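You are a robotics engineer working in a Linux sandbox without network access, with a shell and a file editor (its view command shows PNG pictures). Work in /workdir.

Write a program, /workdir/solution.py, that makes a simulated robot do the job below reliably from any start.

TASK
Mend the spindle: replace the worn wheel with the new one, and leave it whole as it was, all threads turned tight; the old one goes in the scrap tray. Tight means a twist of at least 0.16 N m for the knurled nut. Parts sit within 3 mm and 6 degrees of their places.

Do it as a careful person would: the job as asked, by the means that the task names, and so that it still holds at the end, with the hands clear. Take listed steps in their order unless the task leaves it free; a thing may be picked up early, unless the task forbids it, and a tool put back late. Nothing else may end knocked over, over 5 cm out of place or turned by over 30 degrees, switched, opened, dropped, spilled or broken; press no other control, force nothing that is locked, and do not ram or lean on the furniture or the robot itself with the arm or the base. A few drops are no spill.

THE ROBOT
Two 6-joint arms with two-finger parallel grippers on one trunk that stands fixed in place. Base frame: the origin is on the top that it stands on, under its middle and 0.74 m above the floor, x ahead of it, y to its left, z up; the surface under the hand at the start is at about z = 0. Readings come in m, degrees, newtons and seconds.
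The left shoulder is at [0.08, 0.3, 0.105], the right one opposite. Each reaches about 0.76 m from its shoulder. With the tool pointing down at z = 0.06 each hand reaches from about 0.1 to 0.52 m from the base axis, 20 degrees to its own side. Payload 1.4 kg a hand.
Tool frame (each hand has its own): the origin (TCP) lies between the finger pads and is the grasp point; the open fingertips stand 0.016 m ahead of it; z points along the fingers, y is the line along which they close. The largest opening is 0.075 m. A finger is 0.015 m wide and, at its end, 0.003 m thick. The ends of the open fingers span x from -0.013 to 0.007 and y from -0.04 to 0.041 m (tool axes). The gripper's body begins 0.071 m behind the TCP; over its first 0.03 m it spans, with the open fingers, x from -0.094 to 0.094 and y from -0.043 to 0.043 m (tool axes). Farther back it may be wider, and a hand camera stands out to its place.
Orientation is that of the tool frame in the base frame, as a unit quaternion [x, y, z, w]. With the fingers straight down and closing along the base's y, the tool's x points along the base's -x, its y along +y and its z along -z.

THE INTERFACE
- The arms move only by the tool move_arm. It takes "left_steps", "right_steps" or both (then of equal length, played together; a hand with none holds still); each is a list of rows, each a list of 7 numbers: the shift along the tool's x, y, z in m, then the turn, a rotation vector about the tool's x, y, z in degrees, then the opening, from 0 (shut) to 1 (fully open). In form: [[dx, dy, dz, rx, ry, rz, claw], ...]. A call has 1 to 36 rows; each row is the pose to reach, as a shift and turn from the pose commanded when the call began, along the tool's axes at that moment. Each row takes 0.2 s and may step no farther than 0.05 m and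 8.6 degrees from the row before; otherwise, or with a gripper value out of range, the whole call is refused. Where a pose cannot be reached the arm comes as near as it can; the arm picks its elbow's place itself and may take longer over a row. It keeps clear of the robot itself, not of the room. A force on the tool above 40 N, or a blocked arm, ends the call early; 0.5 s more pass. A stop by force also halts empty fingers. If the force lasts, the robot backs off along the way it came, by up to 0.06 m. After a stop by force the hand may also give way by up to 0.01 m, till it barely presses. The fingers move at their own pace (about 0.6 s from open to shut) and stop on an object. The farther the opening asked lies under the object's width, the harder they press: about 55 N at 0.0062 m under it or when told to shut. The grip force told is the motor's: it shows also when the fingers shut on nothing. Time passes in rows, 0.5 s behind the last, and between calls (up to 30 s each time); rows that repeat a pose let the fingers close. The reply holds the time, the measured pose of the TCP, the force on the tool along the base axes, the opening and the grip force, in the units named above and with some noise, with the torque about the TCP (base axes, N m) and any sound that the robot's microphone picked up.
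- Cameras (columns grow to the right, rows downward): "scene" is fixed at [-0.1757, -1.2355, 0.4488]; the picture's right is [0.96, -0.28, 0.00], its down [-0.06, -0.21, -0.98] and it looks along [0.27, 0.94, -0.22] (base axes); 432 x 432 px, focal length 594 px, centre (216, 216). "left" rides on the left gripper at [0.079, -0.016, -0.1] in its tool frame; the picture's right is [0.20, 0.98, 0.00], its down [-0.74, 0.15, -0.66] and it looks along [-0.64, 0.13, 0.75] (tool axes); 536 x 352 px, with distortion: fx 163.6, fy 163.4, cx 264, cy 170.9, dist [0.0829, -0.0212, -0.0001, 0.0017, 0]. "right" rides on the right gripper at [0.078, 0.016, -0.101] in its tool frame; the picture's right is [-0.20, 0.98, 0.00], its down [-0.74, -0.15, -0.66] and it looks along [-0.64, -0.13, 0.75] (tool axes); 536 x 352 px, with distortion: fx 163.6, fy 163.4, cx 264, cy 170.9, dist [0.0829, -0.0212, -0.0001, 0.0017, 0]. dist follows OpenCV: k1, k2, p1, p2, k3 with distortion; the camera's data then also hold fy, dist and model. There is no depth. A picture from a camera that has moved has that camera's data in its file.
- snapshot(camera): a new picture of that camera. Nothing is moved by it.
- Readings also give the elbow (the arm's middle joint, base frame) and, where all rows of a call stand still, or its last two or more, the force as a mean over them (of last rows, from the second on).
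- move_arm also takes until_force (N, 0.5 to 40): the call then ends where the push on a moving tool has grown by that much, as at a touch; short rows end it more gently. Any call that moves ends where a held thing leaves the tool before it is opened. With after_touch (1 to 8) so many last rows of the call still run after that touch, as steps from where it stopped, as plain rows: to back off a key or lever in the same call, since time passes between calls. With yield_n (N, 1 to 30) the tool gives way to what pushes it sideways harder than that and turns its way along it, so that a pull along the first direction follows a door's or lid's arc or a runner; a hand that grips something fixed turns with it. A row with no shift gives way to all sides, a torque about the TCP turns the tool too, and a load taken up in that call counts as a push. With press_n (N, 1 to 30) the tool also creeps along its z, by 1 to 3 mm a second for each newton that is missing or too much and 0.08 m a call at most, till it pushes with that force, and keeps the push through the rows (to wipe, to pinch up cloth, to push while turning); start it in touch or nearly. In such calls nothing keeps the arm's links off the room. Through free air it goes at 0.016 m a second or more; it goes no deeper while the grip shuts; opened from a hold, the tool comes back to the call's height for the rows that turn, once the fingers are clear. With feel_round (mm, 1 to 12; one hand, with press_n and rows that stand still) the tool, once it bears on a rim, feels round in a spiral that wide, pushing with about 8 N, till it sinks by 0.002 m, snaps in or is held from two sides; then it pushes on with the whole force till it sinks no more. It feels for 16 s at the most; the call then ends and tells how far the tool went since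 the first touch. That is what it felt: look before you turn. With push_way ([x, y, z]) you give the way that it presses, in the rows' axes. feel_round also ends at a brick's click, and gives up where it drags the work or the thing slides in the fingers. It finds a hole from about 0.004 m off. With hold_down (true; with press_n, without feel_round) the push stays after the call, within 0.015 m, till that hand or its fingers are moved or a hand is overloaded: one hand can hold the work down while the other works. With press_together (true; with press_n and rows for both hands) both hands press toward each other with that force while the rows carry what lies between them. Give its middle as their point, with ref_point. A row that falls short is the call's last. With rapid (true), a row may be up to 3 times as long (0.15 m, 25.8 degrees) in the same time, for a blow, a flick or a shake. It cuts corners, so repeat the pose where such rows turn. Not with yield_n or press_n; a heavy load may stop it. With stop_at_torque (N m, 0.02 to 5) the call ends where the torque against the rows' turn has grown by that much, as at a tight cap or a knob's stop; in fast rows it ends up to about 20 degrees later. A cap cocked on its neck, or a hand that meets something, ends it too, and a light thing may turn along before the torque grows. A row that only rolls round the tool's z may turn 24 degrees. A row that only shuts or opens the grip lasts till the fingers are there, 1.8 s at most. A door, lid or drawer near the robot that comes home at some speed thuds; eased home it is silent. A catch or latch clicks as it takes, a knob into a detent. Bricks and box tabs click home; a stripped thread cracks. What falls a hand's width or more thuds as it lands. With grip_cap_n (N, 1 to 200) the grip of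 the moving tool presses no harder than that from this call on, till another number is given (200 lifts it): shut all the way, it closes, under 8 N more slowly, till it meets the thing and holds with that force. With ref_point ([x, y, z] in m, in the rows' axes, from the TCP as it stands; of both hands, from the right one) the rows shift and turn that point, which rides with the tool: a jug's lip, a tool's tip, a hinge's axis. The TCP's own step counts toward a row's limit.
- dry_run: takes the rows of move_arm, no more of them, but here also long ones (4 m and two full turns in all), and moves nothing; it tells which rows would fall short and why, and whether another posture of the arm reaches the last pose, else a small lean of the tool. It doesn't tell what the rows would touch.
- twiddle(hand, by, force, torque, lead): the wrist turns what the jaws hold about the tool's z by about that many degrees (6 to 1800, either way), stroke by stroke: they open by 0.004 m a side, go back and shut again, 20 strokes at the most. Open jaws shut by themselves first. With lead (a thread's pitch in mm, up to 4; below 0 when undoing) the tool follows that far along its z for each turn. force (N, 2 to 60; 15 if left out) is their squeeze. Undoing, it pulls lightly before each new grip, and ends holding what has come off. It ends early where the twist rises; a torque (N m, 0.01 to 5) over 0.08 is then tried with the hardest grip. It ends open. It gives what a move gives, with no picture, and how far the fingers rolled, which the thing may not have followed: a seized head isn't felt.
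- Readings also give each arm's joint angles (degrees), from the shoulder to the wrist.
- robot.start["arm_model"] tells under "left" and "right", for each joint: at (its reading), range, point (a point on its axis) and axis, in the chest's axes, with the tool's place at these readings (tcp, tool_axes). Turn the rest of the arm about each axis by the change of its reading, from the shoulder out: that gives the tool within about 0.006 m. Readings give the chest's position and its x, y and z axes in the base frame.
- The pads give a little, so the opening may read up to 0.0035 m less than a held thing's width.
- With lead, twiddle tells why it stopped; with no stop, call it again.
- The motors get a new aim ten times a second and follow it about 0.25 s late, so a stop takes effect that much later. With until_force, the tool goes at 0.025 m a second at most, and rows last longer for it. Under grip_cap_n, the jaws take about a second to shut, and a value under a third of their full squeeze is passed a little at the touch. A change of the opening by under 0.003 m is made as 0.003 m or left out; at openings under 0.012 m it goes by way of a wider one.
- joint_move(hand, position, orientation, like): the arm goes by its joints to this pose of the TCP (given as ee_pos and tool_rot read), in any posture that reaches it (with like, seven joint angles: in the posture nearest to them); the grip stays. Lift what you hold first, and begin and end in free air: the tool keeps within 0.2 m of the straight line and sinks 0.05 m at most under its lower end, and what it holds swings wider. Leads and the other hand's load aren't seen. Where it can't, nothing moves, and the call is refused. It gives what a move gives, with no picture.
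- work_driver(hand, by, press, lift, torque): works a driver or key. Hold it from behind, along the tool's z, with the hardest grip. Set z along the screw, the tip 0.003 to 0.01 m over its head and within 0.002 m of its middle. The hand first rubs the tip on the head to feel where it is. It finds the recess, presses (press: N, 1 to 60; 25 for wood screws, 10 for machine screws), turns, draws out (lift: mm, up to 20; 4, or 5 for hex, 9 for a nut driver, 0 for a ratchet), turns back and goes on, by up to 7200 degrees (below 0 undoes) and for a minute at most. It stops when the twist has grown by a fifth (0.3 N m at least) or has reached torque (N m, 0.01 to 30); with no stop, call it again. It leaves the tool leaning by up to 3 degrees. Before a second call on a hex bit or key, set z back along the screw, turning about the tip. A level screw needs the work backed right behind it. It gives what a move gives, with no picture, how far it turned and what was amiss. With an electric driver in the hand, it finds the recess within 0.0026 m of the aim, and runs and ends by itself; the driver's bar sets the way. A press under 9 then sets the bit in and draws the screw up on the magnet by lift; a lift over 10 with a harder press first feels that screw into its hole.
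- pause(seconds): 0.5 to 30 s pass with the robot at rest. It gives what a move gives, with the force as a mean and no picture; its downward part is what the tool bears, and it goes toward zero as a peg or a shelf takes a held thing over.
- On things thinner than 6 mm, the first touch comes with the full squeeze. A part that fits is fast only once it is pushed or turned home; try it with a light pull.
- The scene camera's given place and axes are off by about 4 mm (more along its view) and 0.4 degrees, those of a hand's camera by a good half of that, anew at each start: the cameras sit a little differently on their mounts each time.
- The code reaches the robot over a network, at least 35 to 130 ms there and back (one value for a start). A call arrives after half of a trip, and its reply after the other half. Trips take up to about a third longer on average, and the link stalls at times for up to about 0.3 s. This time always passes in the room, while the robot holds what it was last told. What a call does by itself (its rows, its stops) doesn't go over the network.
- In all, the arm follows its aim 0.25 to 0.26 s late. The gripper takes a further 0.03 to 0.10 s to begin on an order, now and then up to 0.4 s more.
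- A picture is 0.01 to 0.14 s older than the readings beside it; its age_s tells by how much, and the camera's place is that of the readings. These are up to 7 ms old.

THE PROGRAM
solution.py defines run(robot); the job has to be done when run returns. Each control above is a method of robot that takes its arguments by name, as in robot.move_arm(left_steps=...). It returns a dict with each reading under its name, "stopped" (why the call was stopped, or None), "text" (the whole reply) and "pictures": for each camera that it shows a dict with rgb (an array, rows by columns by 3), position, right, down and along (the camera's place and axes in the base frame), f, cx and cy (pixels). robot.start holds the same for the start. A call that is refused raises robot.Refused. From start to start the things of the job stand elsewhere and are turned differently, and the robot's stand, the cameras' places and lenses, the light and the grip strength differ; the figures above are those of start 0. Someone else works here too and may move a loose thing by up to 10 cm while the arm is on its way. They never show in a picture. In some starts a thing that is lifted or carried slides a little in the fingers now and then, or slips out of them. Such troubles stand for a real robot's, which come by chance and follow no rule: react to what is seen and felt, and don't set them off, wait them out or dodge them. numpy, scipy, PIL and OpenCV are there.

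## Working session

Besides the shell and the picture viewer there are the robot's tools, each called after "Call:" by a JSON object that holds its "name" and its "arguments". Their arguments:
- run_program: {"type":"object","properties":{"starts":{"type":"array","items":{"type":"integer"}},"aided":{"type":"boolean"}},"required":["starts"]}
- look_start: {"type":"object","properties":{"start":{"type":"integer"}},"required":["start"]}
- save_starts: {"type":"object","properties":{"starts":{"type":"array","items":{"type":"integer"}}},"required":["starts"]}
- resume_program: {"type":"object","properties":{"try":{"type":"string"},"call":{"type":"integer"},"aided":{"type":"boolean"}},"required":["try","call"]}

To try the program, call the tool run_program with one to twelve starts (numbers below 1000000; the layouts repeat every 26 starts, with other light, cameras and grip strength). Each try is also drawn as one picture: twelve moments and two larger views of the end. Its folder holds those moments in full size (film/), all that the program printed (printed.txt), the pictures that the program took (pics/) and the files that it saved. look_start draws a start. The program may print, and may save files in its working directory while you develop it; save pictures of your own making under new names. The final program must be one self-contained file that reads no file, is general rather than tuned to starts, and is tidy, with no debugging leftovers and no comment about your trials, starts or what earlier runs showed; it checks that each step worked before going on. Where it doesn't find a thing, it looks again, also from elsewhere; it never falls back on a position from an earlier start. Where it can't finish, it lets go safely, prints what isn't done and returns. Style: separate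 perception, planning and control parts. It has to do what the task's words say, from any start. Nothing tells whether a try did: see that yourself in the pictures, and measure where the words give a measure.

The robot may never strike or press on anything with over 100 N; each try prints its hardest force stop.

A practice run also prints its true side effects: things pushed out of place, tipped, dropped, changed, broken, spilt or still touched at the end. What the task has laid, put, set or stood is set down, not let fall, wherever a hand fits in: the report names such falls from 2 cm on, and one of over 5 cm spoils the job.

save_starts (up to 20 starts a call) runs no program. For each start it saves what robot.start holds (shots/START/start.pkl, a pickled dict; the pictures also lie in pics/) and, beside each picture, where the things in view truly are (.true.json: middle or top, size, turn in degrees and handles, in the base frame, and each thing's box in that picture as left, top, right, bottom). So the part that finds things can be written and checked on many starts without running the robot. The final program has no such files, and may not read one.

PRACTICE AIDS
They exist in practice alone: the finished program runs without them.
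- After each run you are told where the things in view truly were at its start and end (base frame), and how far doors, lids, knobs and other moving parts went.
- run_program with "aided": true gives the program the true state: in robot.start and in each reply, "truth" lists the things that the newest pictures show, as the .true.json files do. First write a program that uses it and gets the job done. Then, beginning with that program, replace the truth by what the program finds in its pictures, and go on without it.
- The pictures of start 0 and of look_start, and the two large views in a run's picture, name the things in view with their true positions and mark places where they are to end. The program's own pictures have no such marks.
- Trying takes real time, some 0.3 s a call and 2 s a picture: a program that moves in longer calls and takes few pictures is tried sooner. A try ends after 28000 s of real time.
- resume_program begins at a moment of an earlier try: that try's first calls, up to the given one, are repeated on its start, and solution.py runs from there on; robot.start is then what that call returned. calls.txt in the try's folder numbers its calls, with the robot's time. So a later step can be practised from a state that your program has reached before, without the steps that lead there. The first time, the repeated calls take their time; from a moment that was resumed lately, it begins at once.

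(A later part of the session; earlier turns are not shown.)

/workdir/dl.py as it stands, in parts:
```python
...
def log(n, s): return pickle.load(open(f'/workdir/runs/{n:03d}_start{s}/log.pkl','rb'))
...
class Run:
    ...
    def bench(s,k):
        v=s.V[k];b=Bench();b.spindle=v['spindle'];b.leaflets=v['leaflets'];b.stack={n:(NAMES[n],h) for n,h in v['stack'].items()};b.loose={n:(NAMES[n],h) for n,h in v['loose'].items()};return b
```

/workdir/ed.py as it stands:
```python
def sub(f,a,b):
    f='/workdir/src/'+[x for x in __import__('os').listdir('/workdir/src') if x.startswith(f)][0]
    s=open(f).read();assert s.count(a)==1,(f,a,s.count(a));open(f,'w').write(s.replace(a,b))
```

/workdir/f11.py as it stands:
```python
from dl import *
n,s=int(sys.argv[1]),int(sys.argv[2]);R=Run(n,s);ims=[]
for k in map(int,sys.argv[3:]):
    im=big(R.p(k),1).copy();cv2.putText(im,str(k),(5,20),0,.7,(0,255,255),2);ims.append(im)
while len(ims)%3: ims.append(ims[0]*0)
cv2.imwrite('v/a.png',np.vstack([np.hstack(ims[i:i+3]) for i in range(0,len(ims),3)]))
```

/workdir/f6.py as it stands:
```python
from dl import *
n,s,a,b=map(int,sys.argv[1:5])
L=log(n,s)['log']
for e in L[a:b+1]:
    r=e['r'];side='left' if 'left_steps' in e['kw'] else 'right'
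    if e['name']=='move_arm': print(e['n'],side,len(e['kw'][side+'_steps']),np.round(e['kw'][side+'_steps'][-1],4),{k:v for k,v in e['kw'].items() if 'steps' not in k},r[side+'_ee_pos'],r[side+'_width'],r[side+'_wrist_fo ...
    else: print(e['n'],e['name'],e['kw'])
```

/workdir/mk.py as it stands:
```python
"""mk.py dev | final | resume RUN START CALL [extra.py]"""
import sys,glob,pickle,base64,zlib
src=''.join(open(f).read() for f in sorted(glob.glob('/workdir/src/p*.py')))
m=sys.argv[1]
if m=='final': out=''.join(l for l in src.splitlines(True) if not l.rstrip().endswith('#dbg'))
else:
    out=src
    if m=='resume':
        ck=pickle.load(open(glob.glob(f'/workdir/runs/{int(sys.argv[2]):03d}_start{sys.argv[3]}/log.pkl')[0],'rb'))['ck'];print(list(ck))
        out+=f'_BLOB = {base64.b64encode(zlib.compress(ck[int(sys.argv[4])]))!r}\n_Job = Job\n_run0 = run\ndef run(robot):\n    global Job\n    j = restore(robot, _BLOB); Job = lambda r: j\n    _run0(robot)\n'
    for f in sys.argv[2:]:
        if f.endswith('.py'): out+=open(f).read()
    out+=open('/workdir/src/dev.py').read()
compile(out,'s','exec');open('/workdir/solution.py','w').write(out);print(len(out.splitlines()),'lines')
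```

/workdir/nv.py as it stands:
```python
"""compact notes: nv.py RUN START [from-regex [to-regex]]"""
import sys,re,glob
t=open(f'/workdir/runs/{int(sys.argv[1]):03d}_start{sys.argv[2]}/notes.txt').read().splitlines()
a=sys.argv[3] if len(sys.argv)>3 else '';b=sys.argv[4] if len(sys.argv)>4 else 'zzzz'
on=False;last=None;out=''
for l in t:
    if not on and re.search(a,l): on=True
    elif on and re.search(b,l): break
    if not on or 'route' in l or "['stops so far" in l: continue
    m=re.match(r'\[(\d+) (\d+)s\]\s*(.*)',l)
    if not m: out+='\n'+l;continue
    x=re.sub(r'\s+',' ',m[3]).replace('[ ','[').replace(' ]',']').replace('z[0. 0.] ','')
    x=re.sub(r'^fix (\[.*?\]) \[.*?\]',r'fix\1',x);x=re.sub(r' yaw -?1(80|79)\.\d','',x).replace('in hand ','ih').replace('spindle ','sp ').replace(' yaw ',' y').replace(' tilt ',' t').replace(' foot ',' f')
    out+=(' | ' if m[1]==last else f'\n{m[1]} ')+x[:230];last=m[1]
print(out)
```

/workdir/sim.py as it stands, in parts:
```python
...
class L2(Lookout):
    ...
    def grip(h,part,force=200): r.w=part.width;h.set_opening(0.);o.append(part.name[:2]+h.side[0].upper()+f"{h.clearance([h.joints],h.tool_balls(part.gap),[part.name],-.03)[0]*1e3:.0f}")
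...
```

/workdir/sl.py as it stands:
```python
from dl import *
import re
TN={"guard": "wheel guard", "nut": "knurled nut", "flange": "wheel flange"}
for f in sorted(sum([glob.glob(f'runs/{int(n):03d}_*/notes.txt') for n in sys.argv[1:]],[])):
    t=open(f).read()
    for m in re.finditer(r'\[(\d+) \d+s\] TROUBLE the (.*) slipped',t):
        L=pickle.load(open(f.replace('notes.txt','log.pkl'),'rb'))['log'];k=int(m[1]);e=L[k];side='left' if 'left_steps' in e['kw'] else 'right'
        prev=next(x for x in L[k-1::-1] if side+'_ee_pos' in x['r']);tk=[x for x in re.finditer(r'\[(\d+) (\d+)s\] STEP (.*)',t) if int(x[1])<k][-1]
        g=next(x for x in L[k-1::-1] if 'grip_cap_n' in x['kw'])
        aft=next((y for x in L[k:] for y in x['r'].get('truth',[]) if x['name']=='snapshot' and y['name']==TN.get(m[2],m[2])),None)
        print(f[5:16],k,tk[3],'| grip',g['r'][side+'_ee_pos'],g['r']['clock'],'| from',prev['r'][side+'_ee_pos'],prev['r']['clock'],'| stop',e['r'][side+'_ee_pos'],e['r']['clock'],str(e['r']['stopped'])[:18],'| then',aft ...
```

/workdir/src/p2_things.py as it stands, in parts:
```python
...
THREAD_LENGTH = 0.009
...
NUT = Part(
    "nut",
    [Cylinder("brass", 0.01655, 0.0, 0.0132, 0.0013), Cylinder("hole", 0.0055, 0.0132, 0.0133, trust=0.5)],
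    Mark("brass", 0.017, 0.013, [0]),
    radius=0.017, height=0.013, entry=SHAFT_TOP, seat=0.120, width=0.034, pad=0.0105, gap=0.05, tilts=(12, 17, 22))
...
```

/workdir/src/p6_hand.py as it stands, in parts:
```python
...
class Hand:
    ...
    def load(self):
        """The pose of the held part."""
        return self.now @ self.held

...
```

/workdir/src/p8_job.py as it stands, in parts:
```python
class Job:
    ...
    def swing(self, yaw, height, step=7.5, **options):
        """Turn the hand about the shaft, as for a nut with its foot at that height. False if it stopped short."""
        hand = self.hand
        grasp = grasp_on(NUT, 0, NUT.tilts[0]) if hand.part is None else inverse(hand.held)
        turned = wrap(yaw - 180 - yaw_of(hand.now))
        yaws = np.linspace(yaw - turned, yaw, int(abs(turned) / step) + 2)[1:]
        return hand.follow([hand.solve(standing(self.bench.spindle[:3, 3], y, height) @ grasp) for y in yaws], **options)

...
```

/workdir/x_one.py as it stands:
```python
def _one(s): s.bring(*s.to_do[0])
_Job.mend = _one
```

```bash
cd /workdir && sed -n '/^\[144 /,/^\[227 /p' runs/032_start96/notes.txt | grep -v "route\|spindle 0\.\|EXTRA" | cut -c1-200; python3 f6.py 32 96 140 160 | cut -c1-230;  python3 f6.py 32 96 214 227 | cut -c1-230
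```

```text
[144 299s]   pull 18 0.0061
[145 301s] STOP left stopped in row 3 (left hand): the held thing left the tool; the commanded pose is now the measured one 0.0009 0.2
[146 301s]   resync (0.0001414213562373013, 0.0) 0.0
[146 301s] TROUBLE the nut slipped out of the fingers
[147 302s] STEP nut table
[148 302s]   fix [-2.1 -0.2  0.9] [-0.3  0.2  0. ]
[148 302s]     on spindle nut 0.88 63 [  0.   -0.1 129.8] z[-0.1  0.1] yaw -0.0 T[0.2, 0.03] foot 0.129 yaw 3 tilt 0
[151 308s]   fix [-0.6  0.   0.1] [-0.2 -0.4 -0.3]
[154 312s]   fix [-0.2 -0.4 -0.3] [ 0.   0.2 -0. ]
[156 315s]   fix [ 1.6  0.1 -0.4] [0.2 0.2 0.3]
[156 315s]     on spindle nut 0.89 85 [  0.2   0.1 129.7] z[-0.2  0.4] yaw -0.0 T[0.2, 0.03] foot 0.129 yaw 3 tilt 0
[158 320s] STOP left stopped in row 10 (left hand): the held thing left the tool; the commanded pose is now the measured one 0.0243 47.8
[159 321s]   resync (0.0007280109889280572, 0.15233367960830674) 0.0
[159 321s] TROUBLE the nut slipped out of the fingers
[161 323s] STEP nut table
[162 323s]   fix [-1.8  0.3  0.3] [-0.2 -0.1 -0.2]
[162 323s]     on spindle nut 0.82 85 [ -0.1   0.  129.7] z[-0.4  0.5] yaw 0.0 T[0.2, 0.03] foot 0.129 yaw 3 tilt 0
[165 327s]   fix [-0.   0.4  0.4] [-0.2 -0.3 -0.1]
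[169 332s]   fix [-0.2 -0.3 -0.7] [ 0.2  0.2 -0.1]
[171 335s]   fix [ 1.2 -0.3 -0.1] [0.2 0.  0.2]
[171 335s]     on spindle nut 0.82 79 [  0.2   0.1 129.7] z[-0.3  0.3] yaw -0.0 T[0.2, 0.03] foot 0.129 yaw 3 tilt 0
[173 339s] STOP left stopped in row 10 (left hand): the held thing left the tool; the commanded pose is now the measured one 0.0242 49.8
[174 340s]   resync (0.0009110433579144285, 0.15976256557305804) 0.0
[174 340s] TROUBLE the nut slipped out of the fingers
[176 342s] STEP nut table
[177 342s]   fix [-1.5  0.4  0.3] [-0.2  0.  -0.3]
[177 342s]     on spindle nut 0.78 79 [ -0.    0.  129.8] z[-0.7  0.5] yaw 0.0 T[0.2, 0.03] foot 0.129 yaw -3 tilt 0
[180 346s]   fix [-1.4 -0.3  0.4] [-0.2 -0.2 -0.3]
[185 353s]   fix [ 0.8  0.4 -0.5] [0.1 0.2 0.1]
[187 356s]   fix [ 1.5 -0.1 -0.5] [0.1 0.1 0.2]
[187 356s]     on spindle nut 0.81 78 [  0.1   0.1 129.8] z[-0.2  0.1] yaw -0.0 T[0.2, 0.03] foot 0.129 yaw -3 tilt 0
[189 361s] STOP left stopped in row 14 (left hand): the held thing left the tool; the commanded pose is now the measured one 0.0258 21.2
[190 362s]   resync (0.0011661903789690607, 0.1336306097996277) 0.0
[190 362s] TROUBLE the nut slipped out of the fingers
[192 364s] STEP nut table
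[193 364s]   fix [-2.7 -0.5  0.4] [-0.2  0.  -0.1]
[193 364s]     on spindle nut 0.8 82 [ -0.1  -0.1 129.6] z[-0.5 -0. ] yaw 0.0 T[0.2, 0.03] foot 0.129 yaw -5 tilt 0
[196 369s]   fix [0.1 0.6 0.1] [-0.1 -0.2 -0.1]
[199 373s]   fix [-0.1 -0.5 -0.5] [-0.   0.1  0.1]
[201 376s]   fix [ 1.1 -0.5  0. ] [0.2 0.1 0.1]
[201 376s]     on spindle nut 0.86 83 [  0.1   0.1 129.7] z[-0.2  0.1] yaw -0.0 T[0.2, 0.03] foot 0.129 yaw -5 tilt 0
[203 381s] STOP left stopped in row 14 (left hand): the held thing left the tool; the commanded pose is now the measured one 0.0259 19.5
[204 382s]   resync (0.0008124038404636005, 0.0) 0.0
[204 382s] TROUBLE the nut slipped out of the fingers
[206 384s] STEP nut table
[207 384s]   fix [-2.1  0.1  0.1] [-0.2  0.  -0. ]
[207 384s]     on spindle nut 0.79 80 [ -0.   -0.  129.6] z[-0.3  0. ] yaw 0.0 T[0.2, 0.03] foot 0.129 yaw -12 tilt 0
[210 389s]   fix [0.  0.2 0.3] [-0.2 -0.2 -0. ]
[214 394s]   fix [-0.6 -0.4 -0.6] [ 0.1  0.1 -0.2]
[216 397s]   fix [ 1.7 -0.1 -0.1] [0.2 0.1 0.4]
[216 397s]     on spindle nut 0.84 81 [  0.1   0.1 129.7] z[-0.   0.3] yaw -0.0 T[0.2, 0.03] foot 0.129 yaw -12 tilt 0
[219 404s]   pull 0 0.0041
[225 416s]   pull 1 0.0058
[227 417s]     in hand [(0.95, 63)]
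140 left 1 [0.     0.     0.     0.     0.     0.     0.6667] {} [0.1942, 0.0238, 0.1498] 0.0499 [0.9, -0.1, 0.3] [62.4, 5.1, 0.0, 92.5, 74.5, 100.0, 61.6] None
141 left 17 [ -0.002    0.0058   0.0005  24.9874   1.3973 117.3596   0.6667] {} [0.1967, 0.0288, 0.1493] 0.0499 [-0.7, 2.1, -2.8] [63.9, 4.6, 0.0, 93.2, 73.7, 78.9, -55.2] None
142 left 1 [0. 0. 0. 0. 0. 0. 0.] {'grip_cap_n': 200} [0.1969, 0.0289, 0.1493] 0.032 [-0.1, 1.7, -0.9] [64.0, 4.7, 0.0, 93.0, 73.9, 79.1, -55.4] None
143 left 16 [  -0.0059    0.0011    0.0011  -24.9874   -1.3973 -117.3596    0.    ] {} [0.1945, 0.0239, 0.1498] 0.032 [1.2, -0.1, 2.7] [62.1, 4.7, 0.0, 93.0, 73.9, 99.6, 61.0] None
144 left 2 [-0.0017 -0.0004 -0.0078 -0.      0.     -0.      0.    ] {} [0.1943, 0.0245, 0.1559] 0.032 [-1.2, 0.3, -1.8] [62.1, 4.9, 0.0, 91.4, 75.5, 99.6, 61.2] None
145 left 3 [-0.0036  0.0009 -0.0126 -0.1702 -0.174   0.1786  0.    ] {} [0.194, 0.0248, 0.1707] 0.0 [0.1, 0.0, -0.1] [62.2, 5.2, 0.0, 87.7, 78.8, 99.7, 61.1] stopped in row 3 (left hand): the held thing left the tool; the commande
146 joint_move {'hand': 'left', 'position': [0.194, 0.0248, 0.1707], 'orientation': [0.002, 0.994, -0.023, 0.108], 'like': [62.2, 5.2, 0.0, 87.7, 78.8, 99.7, 61.1]}
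147 left 1 [0.   0.   0.   0.   0.   0.   0.16] {} [0.194, 0.0247, 0.1706] 0.012 [0.5, 0.4, 1.2] [62.2, 5.2, 0.0, 87.7, 78.8, 99.6, 61.1] None
148 snapshot {'camera': 'left'}
149 left 1 [0.     0.     0.     0.     0.     0.     0.6667] {} [0.1939, 0.0247, 0.1706] 0.0499 [0.2, -0.4, 0.1] [62.2, 5.2, 0.0, 87.7, 78.8, 99.6, 61.1] None
150 left 13 [-0.004   0.0004 -0.0195 12.1102  0.7892 55.9102  0.6667] {} [0.1945, 0.0265, 0.191] 0.0499 [0.9, -0.2, 0.7] [63.0, 6.0, 0.0, 82.3, 78.0, 90.0, 6.0] None
151 snapshot {'camera': 'left'}
152 left 3 [ 0.001  -0.0001  0.0053  0.1746  0.3335 -0.3147  0.6667] {} [0.1942, 0.0259, 0.1861] 0.0499 [0.3, -0.9, 1.1] [62.9, 5.9, 0.0, 83.6, 77.0, 89.7, 5.9] None
153 left 4 [ 0.008   0.0018  0.0338 -0.0033 -0.0027  0.0008  0.6667] {'until_force': 20} [0.1949, 0.026, 0.1495] 0.0499 [-0.7, -1.2, 0.6] [62.8, 4.8, 0.0, 93.2, 68.8, 89.7, 5.7] None
154 snapshot {'camera': 'left'}
155 left 10 [ 0.0007  0.0038 -0.0003 12.7839  0.6539 61.1457  0.6667] {} [0.1983, 0.0292, 0.1506] 0.0499 [1.4, -0.4, 0.8] [63.8, 5.1, 0.0, 92.3, 74.4, 79.2, -55.2] None
156 snapshot {'camera': 'left'}
157 left 1 [0. 0. 0. 0. 0. 0. 0.] {'grip_cap_n': 200} [0.1971, 0.0293, 0.1506] 0.0327 [0.1, 0.8, 0.5] [63.8, 5.1, 0.0, 92.3, 74.6, 79.1, -55.2] None
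158 left 16 [  -0.0066   -0.0003    0.0017  -24.9602   -1.7116 -117.0298    0.    ] {} [0.209, 0.0048, 0.1546] 0.0 [-0.7, -0.5, 0.2] [62.8, 3.9, 0.0, 93.7, 62.5, 93.1, 14.8] stopped in row 10 (left hand): the held thing left the t
159 joint_move {'hand': 'left', 'position': [0.209, 0.0048, 0.1546], 'orientation': [0.396, 0.902, -0.087, 0.151], 'like': [62.8, 3.9, 0.0, 93.7, 62.5, 93.1, 14.8]}
160 left 1 [0.   0.   0.   0.   0.   0.   0.16] {} [0.209, 0.0052, 0.1545] 0.012 [0.6, 0.2, 0.3] [62.8, 3.9, 0.0, 93.7, 62.6, 93.2, 14.9] None
214 snapshot {'camera': 'left'}
215 left 10 [ 0.0003  0.0042 -0.0006 12.9365  0.5177 61.0845  0.6667] {} [0.198, 0.0291, 0.1511] 0.0499 [-0.6, 1.1, -0.5] [63.7, 5.2, 0.0, 92.2, 74.6, 78.9, -55.3] None
216 snapshot {'camera': 'left'}
217 left 1 [0. 0. 0. 0. 0. 0. 0.] {'grip_cap_n': 200} [0.1975, 0.0293, 0.1509] 0.0322 [0.1, 0.8, 0.6] [63.7, 5.2, 0.0, 92.2, 74.7, 78.9, -55.3] None
218 left 16 [  -0.0064   -0.0007    0.0017  -24.9091   -1.5225 -117.0144    0.    ] {} [0.1933, 0.0241, 0.1513] 0.0322 [-0.2, 1.7, 1.1] [62.3, 4.7, 0.0, 92.7, 74.3, 99.6, 60.9] None
219 left 2 [-0.0017 -0.0004 -0.0078  0.     -0.     -0.      0.    ] {} [0.1934, 0.0246, 0.1554] 0.0322 [0.4, 1.9, -2.3] [62.3, 4.9, 0.0, 91.6, 75.5, 99.6, 60.9] None
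220 left 1 [ 0.0017  0.0004  0.0078 -0.      0.      0.      0.    ] {} [0.1938, 0.0243, 0.1514] 0.0322 [0.4, -2.1, 2.7] [62.2, 4.8, 0.0, 92.5, 74.5, 99.6, 60.9] None
221 left 1 [0.     0.     0.     0.     0.     0.     0.6667] {} [0.1931, 0.0245, 0.1508] 0.0501 [0.1, -1.2, 1.0] [62.2, 4.8, 0.0, 92.6, 74.6, 99.4, 61.1] None
222 left 17 [ -0.0021   0.0055   0.0006  24.9905   1.3025 117.3604   0.6667] {} [0.1966, 0.0289, 0.1499] 0.0501 [-0.4, 1.0, -0.3] [64.0, 4.9, 0.0, 92.7, 74.1, 79.2, -55.1] None
223 left 1 [0. 0. 0. 0. 0. 0. 0.] {'grip_cap_n': 200} [0.1962, 0.0281, 0.1499] 0.0322 [0.0, 0.1, 0.1] [64.1, 4.9, 0.0, 92.7, 74.1, 79.0, -55.3] None
224 left 16 [  -0.0058    0.0009    0.001   -24.9905   -1.3025 -117.3604    0.    ] {} [0.195, 0.0242, 0.1503] 0.032 [0.3, 0.8, 0.6] [62.2, 4.5, 0.0, 93.1, 73.8, 99.9, 61.2] None
225 left 2 [-0.0017 -0.0004 -0.0078  0.     -0.     -0.      0.    ] {} [0.194, 0.0249, 0.1561] 0.032 [-1.1, 0.0, -1.5] [62.3, 5.0, 0.0, 91.2, 75.9, 99.9, 61.3] None
226 left 3 [-0.0033  0.001  -0.0126 -0.3463 -0.465   0.1809  0.    ] {} [0.1944, 0.0266, 0.1696] 0.032 [-1.5, 1.6, -2.5] [62.1, 5.3, 0.0, 87.8, 79.1, 99.9, 61.3] None
227 snapshot {'camera': 'left'}
```

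```bash
cd /workdir && cat > q7.py <<'E'
import pickle,sys
L=pickle.load(open(f'runs/{int(sys.argv[1]):03d}_start{sys.argv[2]}/log.pkl','rb'))['log']
last=None
for e in L[int(sys.argv[4]):int(sys.argv[5])]:
    t={x['name']:x for x in e['r'].get('truth',[])}.get(sys.argv[3])
    side='left' if 'left_steps' in e['kw'] else 'right'
    cur=t and (t['centre'],t['yaw'],t['tilt'],t['foot_top_z'][0])
    if e['name']=='move_arm' and (cur!=last or abs(e['kw'][side+'_steps'][-1][5])>100 and e['kw'][side+'_steps'][-1][6]==0): print(e['n'],e['r']['clock'],round(e['kw'][side+'_steps'][-1][5]),e['r'][side+'_width'],cur,e['r'][side+'_wrist_force'],e['r'][side+'_wrist_torque'],[l for l in e['r']['text'].split('\n') if 'heard' in l])
    last=cur
E
python3 q7.py 32 96 "knurled nut" 128 228; python3 f11.py 32 96 148 156 162 216
```

```text
128 268.2 117 0.0499 ([0.2, 0.03, 0.135], 11.0, 0, 0.128) [-1.1, 0.3, 0.0] [-0.02, -0.01, 0.04] []
131 273.9 -117 0.032 ([0.2, 0.03, 0.135], 130.0, 0, 0.129) [0.1, -0.5, 1.6] [0.38, 0.06, -0.07] []
132 274.9 0 0.032 ([0.2, 0.03, 0.135], 131.0, 0, 0.129) [-0.4, 1.6, -7.0] [-0.44, -0.08, -0.07] []
136 282.2 0 0.032 ([0.2, 0.03, 0.135], 130.0, 0, 0.129) [-0.5, 2.2, 0.0] [-0.23, -0.28, -0.01] []
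137 286.1 -117 0.032 ([0.2, 0.03, 0.136], -110.0, 0, 0.129) [1.0, -2.0, 2.0] [0.11, -0.07, -0.09] []
142 294.4 0 0.032 ([0.2, 0.03, 0.136], -109.0, 0, 0.129) [-0.1, 1.7, -0.9] [-0.07, 0.01, -0.02] []
143 298.2 -117 0.032 ([0.2, 0.03, 0.136], 10.0, 1, 0.129) [1.2, -0.1, 2.7] [-0.02, 0.03, -0.07] []
144 299.3 0 0.032 ([0.2, 0.03, 0.142], 10.0, 1, 0.135) [-1.2, 0.3, -1.8] [-0.01, -0.01, 0.02] []
145 300.6 0 0.0 ([0.2, 0.03, 0.136], 3.0, 0, 0.129) [0.1, 0.0, -0.1] [0.0, 0.04, 0.0] []
158 319.8 -117 0.0 ([0.2, 0.03, 0.136], 3.0, 0, 0.129) [-0.7, -0.5, 0.2] [0.0, 0.0, 0.0] []
173 339.4 -117 0.0 ([0.2, 0.03, 0.136], -3.0, 0, 0.129) [-0.2, 0.6, 0.5] [-0.04, 0.03, 0.0] []
189 360.7 -117 0.0 ([0.2, 0.03, 0.136], -5.0, 0, 0.129) [-0.4, -0.6, -0.6] [0.0, -0.04, 0.06] []
202 377.0 0 0.0327 ([0.2, 0.03, 0.136], -6.0, 0, 0.129) [-0.4, -1.2, 1.2] [0.02, 0.06, 0.07] []
203 380.7 -117 0.0 ([0.2, 0.03, 0.136], -12.0, 0, 0.129) [0.1, 0.0, -0.2] [-0.01, -0.06, -0.01] []
218 402.6 -117 0.0322 ([0.2, 0.03, 0.136], 106.0, 0, 0.129) [-0.2, 1.7, 1.1] [-0.01, -0.01, -0.02] []
219 403.6 0 0.0322 ([0.2, 0.031, 0.14], 106.0, 0, 0.133) [0.4, 1.9, -2.3] [-0.01, 0.01, -0.06] []
220 404.4 0 0.0322 ([0.2, 0.03, 0.136], 106.0, 0, 0.129) [0.4, -2.1, 2.7] [0.04, 0.03, -0.01] []
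224 414.7 -117 0.032 ([0.2, 0.03, 0.136], -135.0, 1, 0.129) [0.3, 0.8, 0.6] [-0.01, -0.01, -0.05] []
225 415.8 0 0.032 ([0.199, 0.031, 0.142], -135.0, 0, 0.135) [-1.1, 0.0, -1.5] [0.0, 0.0, -0.03] []
226 417.0 0 0.032 ([0.198, 0.032, 0.155], -135.0, 0, 0.149) [-1.5, 1.6, -2.5] [-0.03, -0.05, 0.03] []
```

View /workdir/v/a.png

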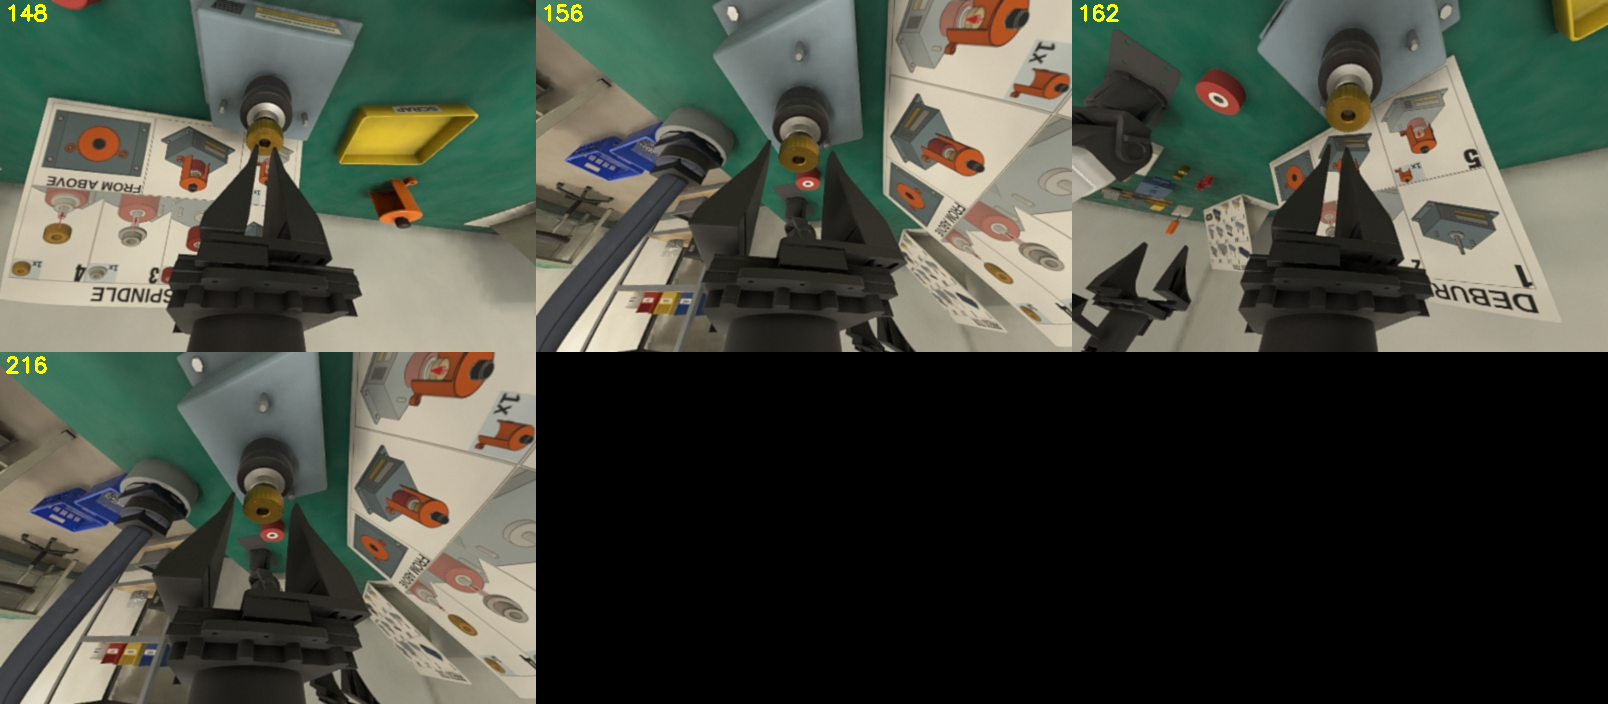

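```bash
cd /workdir && grep -h "  pull" runs/02[3-9]_*/notes.txt runs/032_*/notes.txt | awk '{print $NF}' | sort -n | uniq -c | tr '\n' ';' ; cat > e.py <<'E'
from ed import sub
sub('p8','''        height = self.bench.stack[NUT.name][1]
        for stroke in range(int(2 * THREAD_LENGTH / lead)):
            self.swing(low, height, rest=1)
''','''        height, nearly_free = self.bench.stack[NUT.name][1], self.NUT_FREE - 0.0013
        if height > nearly_free:
            # A nut that has fallen back on the thread's end may jam until it is turned in a little.
            self.swing(high, height, rest=1)
            hand.grip(NUT, 15)
        for stroke in range(int(2 * THREAD_LENGTH / lead)):
            self.swing(low, height, rest=1)
''')
sub('p8','''            if height > self.NUT_FREE - 0.0013:
                before''','''            if height > nearly_free:
                before''')
sub('p8','before > 0.0045','before > 0.0035')
E
python3 e.py; python3 mk.py resume 32 96 147 x_one.py
```

```text
      9 0.0001;     25 0.0002;     35 0.0003;     65 0.0004;     46 0.0005;     13 0.0006;      4 0.0007;      1 0.0033;      1 0.0038;      1 0.0041;      1 0.0048;      2 0.0049;      1 0.005;      3 0.0051;      1 0.0052;      3 0.0053;      2 0.0054;      1 0.0055;      2 0.0056;      1 0.0057;      4 0.0058;      3 0.0059;      2 0.006;      5 0.0061;      2 0.0062;      4 0.0063;      3 0.0064;      2 0.0065;      2 0.0066;      1 0.0067;      1 0.0068;      2 0.0072;      1 0.0077;      1 0.0078;[24, 49, 147, 161, 176, 192, 206, 240, 261, 283, 322, 350, 468]
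2142 lines
```

Call:
{"name": "resume_program", "arguments": {"try": "032_start96", "call": 147, "aided": true}}

```text
start 96: the program ran to its end; ended at 347 s after 30 calls; force stops 0; side effects: none; picture: runs/033_start96/film.png
truly, at the start (base frame, m): new wheel middle [0.142, -0.17, 0.016], turned -8.0 degrees; wheel flange middle [0.2, 0.03, 0.113], turned -90.0 degrees; wheel guard middle [0.2, 0.03, 0.117], turned -90.0 degrees; knurled nut middle [0.2, 0.03, 0.127], turned -90.0 degrees; worn wheel middle [0.2, 0.03, 0.09], turned -90.0 degrees; scrap top [0.268, 0.26, 0.004], turned -80.0 degrees; scrap tray middle [0.268, 0.26, 0.015], turned -80.0 degrees; leaflet middle [0.395, -0.096, 0.133], turned -89.0 degrees; guide pillar middle [0.099, -0.495, 0.053], turned -90.0 degrees; die spring middle [0.245, -0.565, 0.015], turned -90.0 degrees; die bush middle [0.18, -0.55, 0.011], turned -90.0 degrees; punch middle [0.099, -0.54, 0.034], turned -90.0 degrees; guide pillar middle [0.051, -0.495, 0.053], turned -90.0 degrees; punch middle [0.051, -0.54, 0.034], turned -90.0 degrees; white tool block middle [0.075, -0.57, 0.013], turned -90.0 degrees
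truly, at the end (base frame, m): new wheel middle [0.142, -0.17, 0.016], turned -8.0 degrees; wheel flange middle [0.2, 0.03, 0.113], turned -90.0 degrees; wheel guard middle [0.433, 0.381, 0.053], turned -10.0 degrees; knurled nut middle [0.431, 0.233, 0.007], turned -3.0 degrees; worn wheel middle [0.2, 0.03, 0.09], turned -90.0 degrees; scrap top [0.268, 0.26, 0.004], turned -80.0 degrees; guide pillar middle [0.099, -0.495, 0.053], turned -90.0 degrees; punch middle [0.099, -0.54, 0.034], turned -90.0 degrees; guide pillar middle [0.051, -0.495, 0.053], turned -90.0 degrees; die bush middle [0.18, -0.55, 0.011], turned -90.0 degrees; die spring middle [0.245, -0.565, 0.015], turned -90.0 degrees; punch middle [0.051, -0.54, 0.034], turned -90.0 degrees; white tool block middle [0.075, -0.57, 0.013], turned -90.0 degrees; scrap tray middle [0.268, 0.26, 0.015], turned -80.0 degrees; leaflet middle [0.395, -0.096, 0.133], turned -89.0 degrees
The new wheel is on, the nut is tight, the guard is back and the worn wheel lies in the scrap tray.
```

```bash
cd /workdir && python3 nv.py 33 96 | cut -c1-240 | head -30; python3 q7.py 33 96 "knurled nut" 1 30
```

```text
0 STEP nut table
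1 sp 0.92 283 | fix[-2.2 -0.2 0.9] | on sp nut 0.86 62 [0. -0.1 129.8] z[-0.1 0.1] y-0.0 T[0.2, 0.03] f0.129 y3 t0
4 sp 0.87 255 | fix[-0.3 0.3 0.2]
7 sp 0.89 281 | fix[0.2 -0.3 -0.4]
11 sp 0.93 252 | fix[1.1 -0.2 -0.3] | on sp nut 0.81 53 [0.1 -0. 129.1] z[-0.3 0.5] y0.0 T[0.2, 0.03] f0.129 y-115 t0
14 pull 0 0.0049
16 ih[(0.96, 62)] | took left 0.0324 [-0.4 -0.7 19.2] z[-11.9 0.] T[0.199, 0.032] f0.148 y4 t0
18 ih[(0.94, 61)] | park [430. 240. 0.] z[-0. 0.] y-10.0 0
24 down -0.008 [429.2 240.3 -3.3] z[0.2 -0.1] y-9.8 [-0.2, -1.0, 2.8]
28 look at nut [428. 239.9 -1.5] y-9.8 [(0.92, 79)] T[0.431, 0.233] f0.0 y-3 t0
30 real 44
10 320.1 117 0.0329 ([0.2, 0.03, 0.135], -115.0, 0, 0.129) [0.5, 1.5, 0.2] [0.01, 0.1, -0.01] []
13 325.1 -117 0.0324 ([0.2, 0.03, 0.136], 3.0, 0, 0.129) [0.8, -0.5, 2.4] [0.02, 0.01, -0.04] []
14 326.1 0 0.0324 ([0.199, 0.03, 0.141], 4.0, 0, 0.134) [0.4, 1.1, -0.7] [0.01, 0.0, -0.01] []
15 327.3 0 0.0324 ([0.199, 0.032, 0.155], 4.0, 0, 0.148) [0.9, 0.5, -1.8] [0.0, -0.02, -0.02] []
17 332.4 7 0.0324 ([0.43, 0.232, 0.051], -3.0, 1, 0.044) [0.4, 0.3, -0.4] [0.0, 0.01, 0.05] []
19 333.9 0 0.0324 ([0.43, 0.232, 0.019], -3.0, 1, 0.012) [0.5, 0.9, 0.1] [0.04, -0.03, 0.0] []
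20 334.7 0 0.0324 ([0.43, 0.232, 0.014], -3.0, 1, 0.007) [0.8, 0.5, -0.7] [0.0, 0.0, -0.03] []
21 335.6 0 0.0324 ([0.43, 0.233, 0.011], -3.0, 1, 0.004) [0.4, -0.5, 0.3] [0.0, 0.02, 0.03] []
22 336.4 0 0.0324 ([0.431, 0.233, 0.008], -3.0, 1, 0.001) [-0.6, 0.0, -0.3] [0.02, 0.05, 0.0] []
23 337.2 0 0.0324 ([0.431, 0.233, 0.007], -3.0, 1, 0.0) [0.0, 0.0, 2.8] [0.06, -0.03, 0.04] []
26 339.8 0 0.0504 ([0.431, 0.233, 0.007], -3.0, 0, 0.0) [-0.4, 0.8, -0.1] [0.0, 0.0, 0.0] []
```

```bash
cd /workdir && python3 -c "
from ed import sub
sub('p8','before > 0.0035','before > 0.0025')"; cat x_flip.py x_one.py; grep -l "nut.*tilt 1[0-9][0-9]" runs/*/notes.txt; python3 sl.py 13 14 15 16 17 18 19 20 21 22 23 24 25 26 27 2>/dev/null | sed 's/| grip.*| then//' ; wc -l big.txt; grep -E "FAIL|Error" big.txt | cut -c1-330
```

```text
def _one(s):
    global TURNING_TILTS
    def safe(f, *a):
        try: f(*a)
        except Trouble as t: note("TR", t); s.back_off()
    def spoil():
        tool = s.reach(FLANGE, "rim"); h = s.hand; pl = s.bench.place_of(FLANGE); h.settle(tool); h.grip(FLANGE)
        h.held = h.holding(FLANGE, tool, pl).held; h.part = FLANGE; s.bench.forget(FLANGE); h.move(raised(h.now, .04))
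        s.turn_over()
    _bg = best_grasp
    for t in (-32, 38):
        globals()["best_grasp"] = lambda hands, bench, part, goal, tilts, least: _bg(hands, bench, part, goal, (t,) if goal == "rim" else tilts, least)
        note("TEST right it", t)
        safe(s.bring, FLANGE, "table")
        note("TEST nut")
        s.bench.enter(turned_over(NUT), s.bench.place_of(NUT))
        safe(s.bring, NUT, "table")
        note("TEST make flange UD")
        if t < 0: safe(spoil)
_Job.mend = _one
def _one(s): s.bring(*s.to_do[0])
_Job.mend = _one
runs/015_start47/notes.txt
runs/016_start47/notes.txt
runs/017_start47/notes.txt
runs/021_start47/notes.txt
runs/022_start47/notes.txt
013_start17 140 nut table  ([0.2, -0.07, 0.136], 0)
013_start18 163 flange table  ([0.241, 0.07, 0.071], 0)
013_start28 200 new wheel spindle  ([0.194, -0.18, 0.02], 10)
013_start47 145 nut table  ([0.31, -0.051, 0.017], 90)
013_start51 199 new wheel spindle  ([0.107, 0.065, 0.016], 0)
023_start56 137 nut table  ([0.2, -0.07, 0.136], 0)
023_start56 149 nut table  ([0.2, -0.07, 0.136], 0)
023_start60 33 guard table  ([0.2, -0.07, 0.117], 0)
023_start60 168 flange table  ([0.2, -0.07, 0.113], 0)
023_start60 404 guard spindle  ([0.331, -0.3, 0.032], 76)
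023_start62 33 guard table  ([0.176, 0.075, 0.102], 89)
025_start62 19 guard table  ([0.201, 0.08, 0.101], 76)
027_start63 38 guard table  ([0.299, -0.309, 0.032], 76)
027_start65 208 new wheel spindle  ([0.247, -0.329, 0.016], 0)
027_start67 34 guard table  ([0.208, -0.174, 0.117], 0)
027_start67 175 flange table  ([0.2, -0.17, 0.113], 0)
027_start67 228 new wheel spindle  ([0.227, -0.342, 0.016], 0)
027_start69 186 worn wheel tray  ([0.228, 0.09, 0.027], 90)
027_start72 264 nut spindle  ([0.327, -0.201, 0.007], 0)
027_start73 235 flange spindle  ([0.13, 0.055, 0.007], 0)
64 big.txt
13: 5 FAIL the worn wheel could not be brought to the tray guR20 mv(gu 0.31,-0.40) n120 nuR17 flR6 mv(fl 0.14,-0.52) woR18 mv(tr 0.25,0.23) < is no free spot for the worn wheel.> top0.15 c133 12s
```

```bash
cd /workdir && cp -r src src_033 && wc -l src/*.py && cat big.txt | grep -v -i "ok" | head -20; wc -l big.txt
```

```text
    39 src/base0.py
    60 src/dev.py
    13 src/e1.py
    31 src/e2.py
     9 src/e3.py
    18 src/e4.py
   110 src/p0_head.py
   109 src/p1_solids.py
   149 src/p2_things.py
   231 src/p3_vision.py
   260 src/p4_find.py
   444 src/p5_plan.py
   241 src/p6_hand.py
   177 src/p7_lookout.py
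   352 src/p8_job.py
    77 src/x1.py
  2320 total
13: 5 FAIL the worn wheel could not be brought to the tray guR20 mv(gu 0.31,-0.40) n120 nuR17 flR6 mv(fl 0.14,-0.52) woR18 mv(tr 0.25,0.23) < is no free spot for the worn wheel.> top0.15 c133 12s
65 big.txt
```

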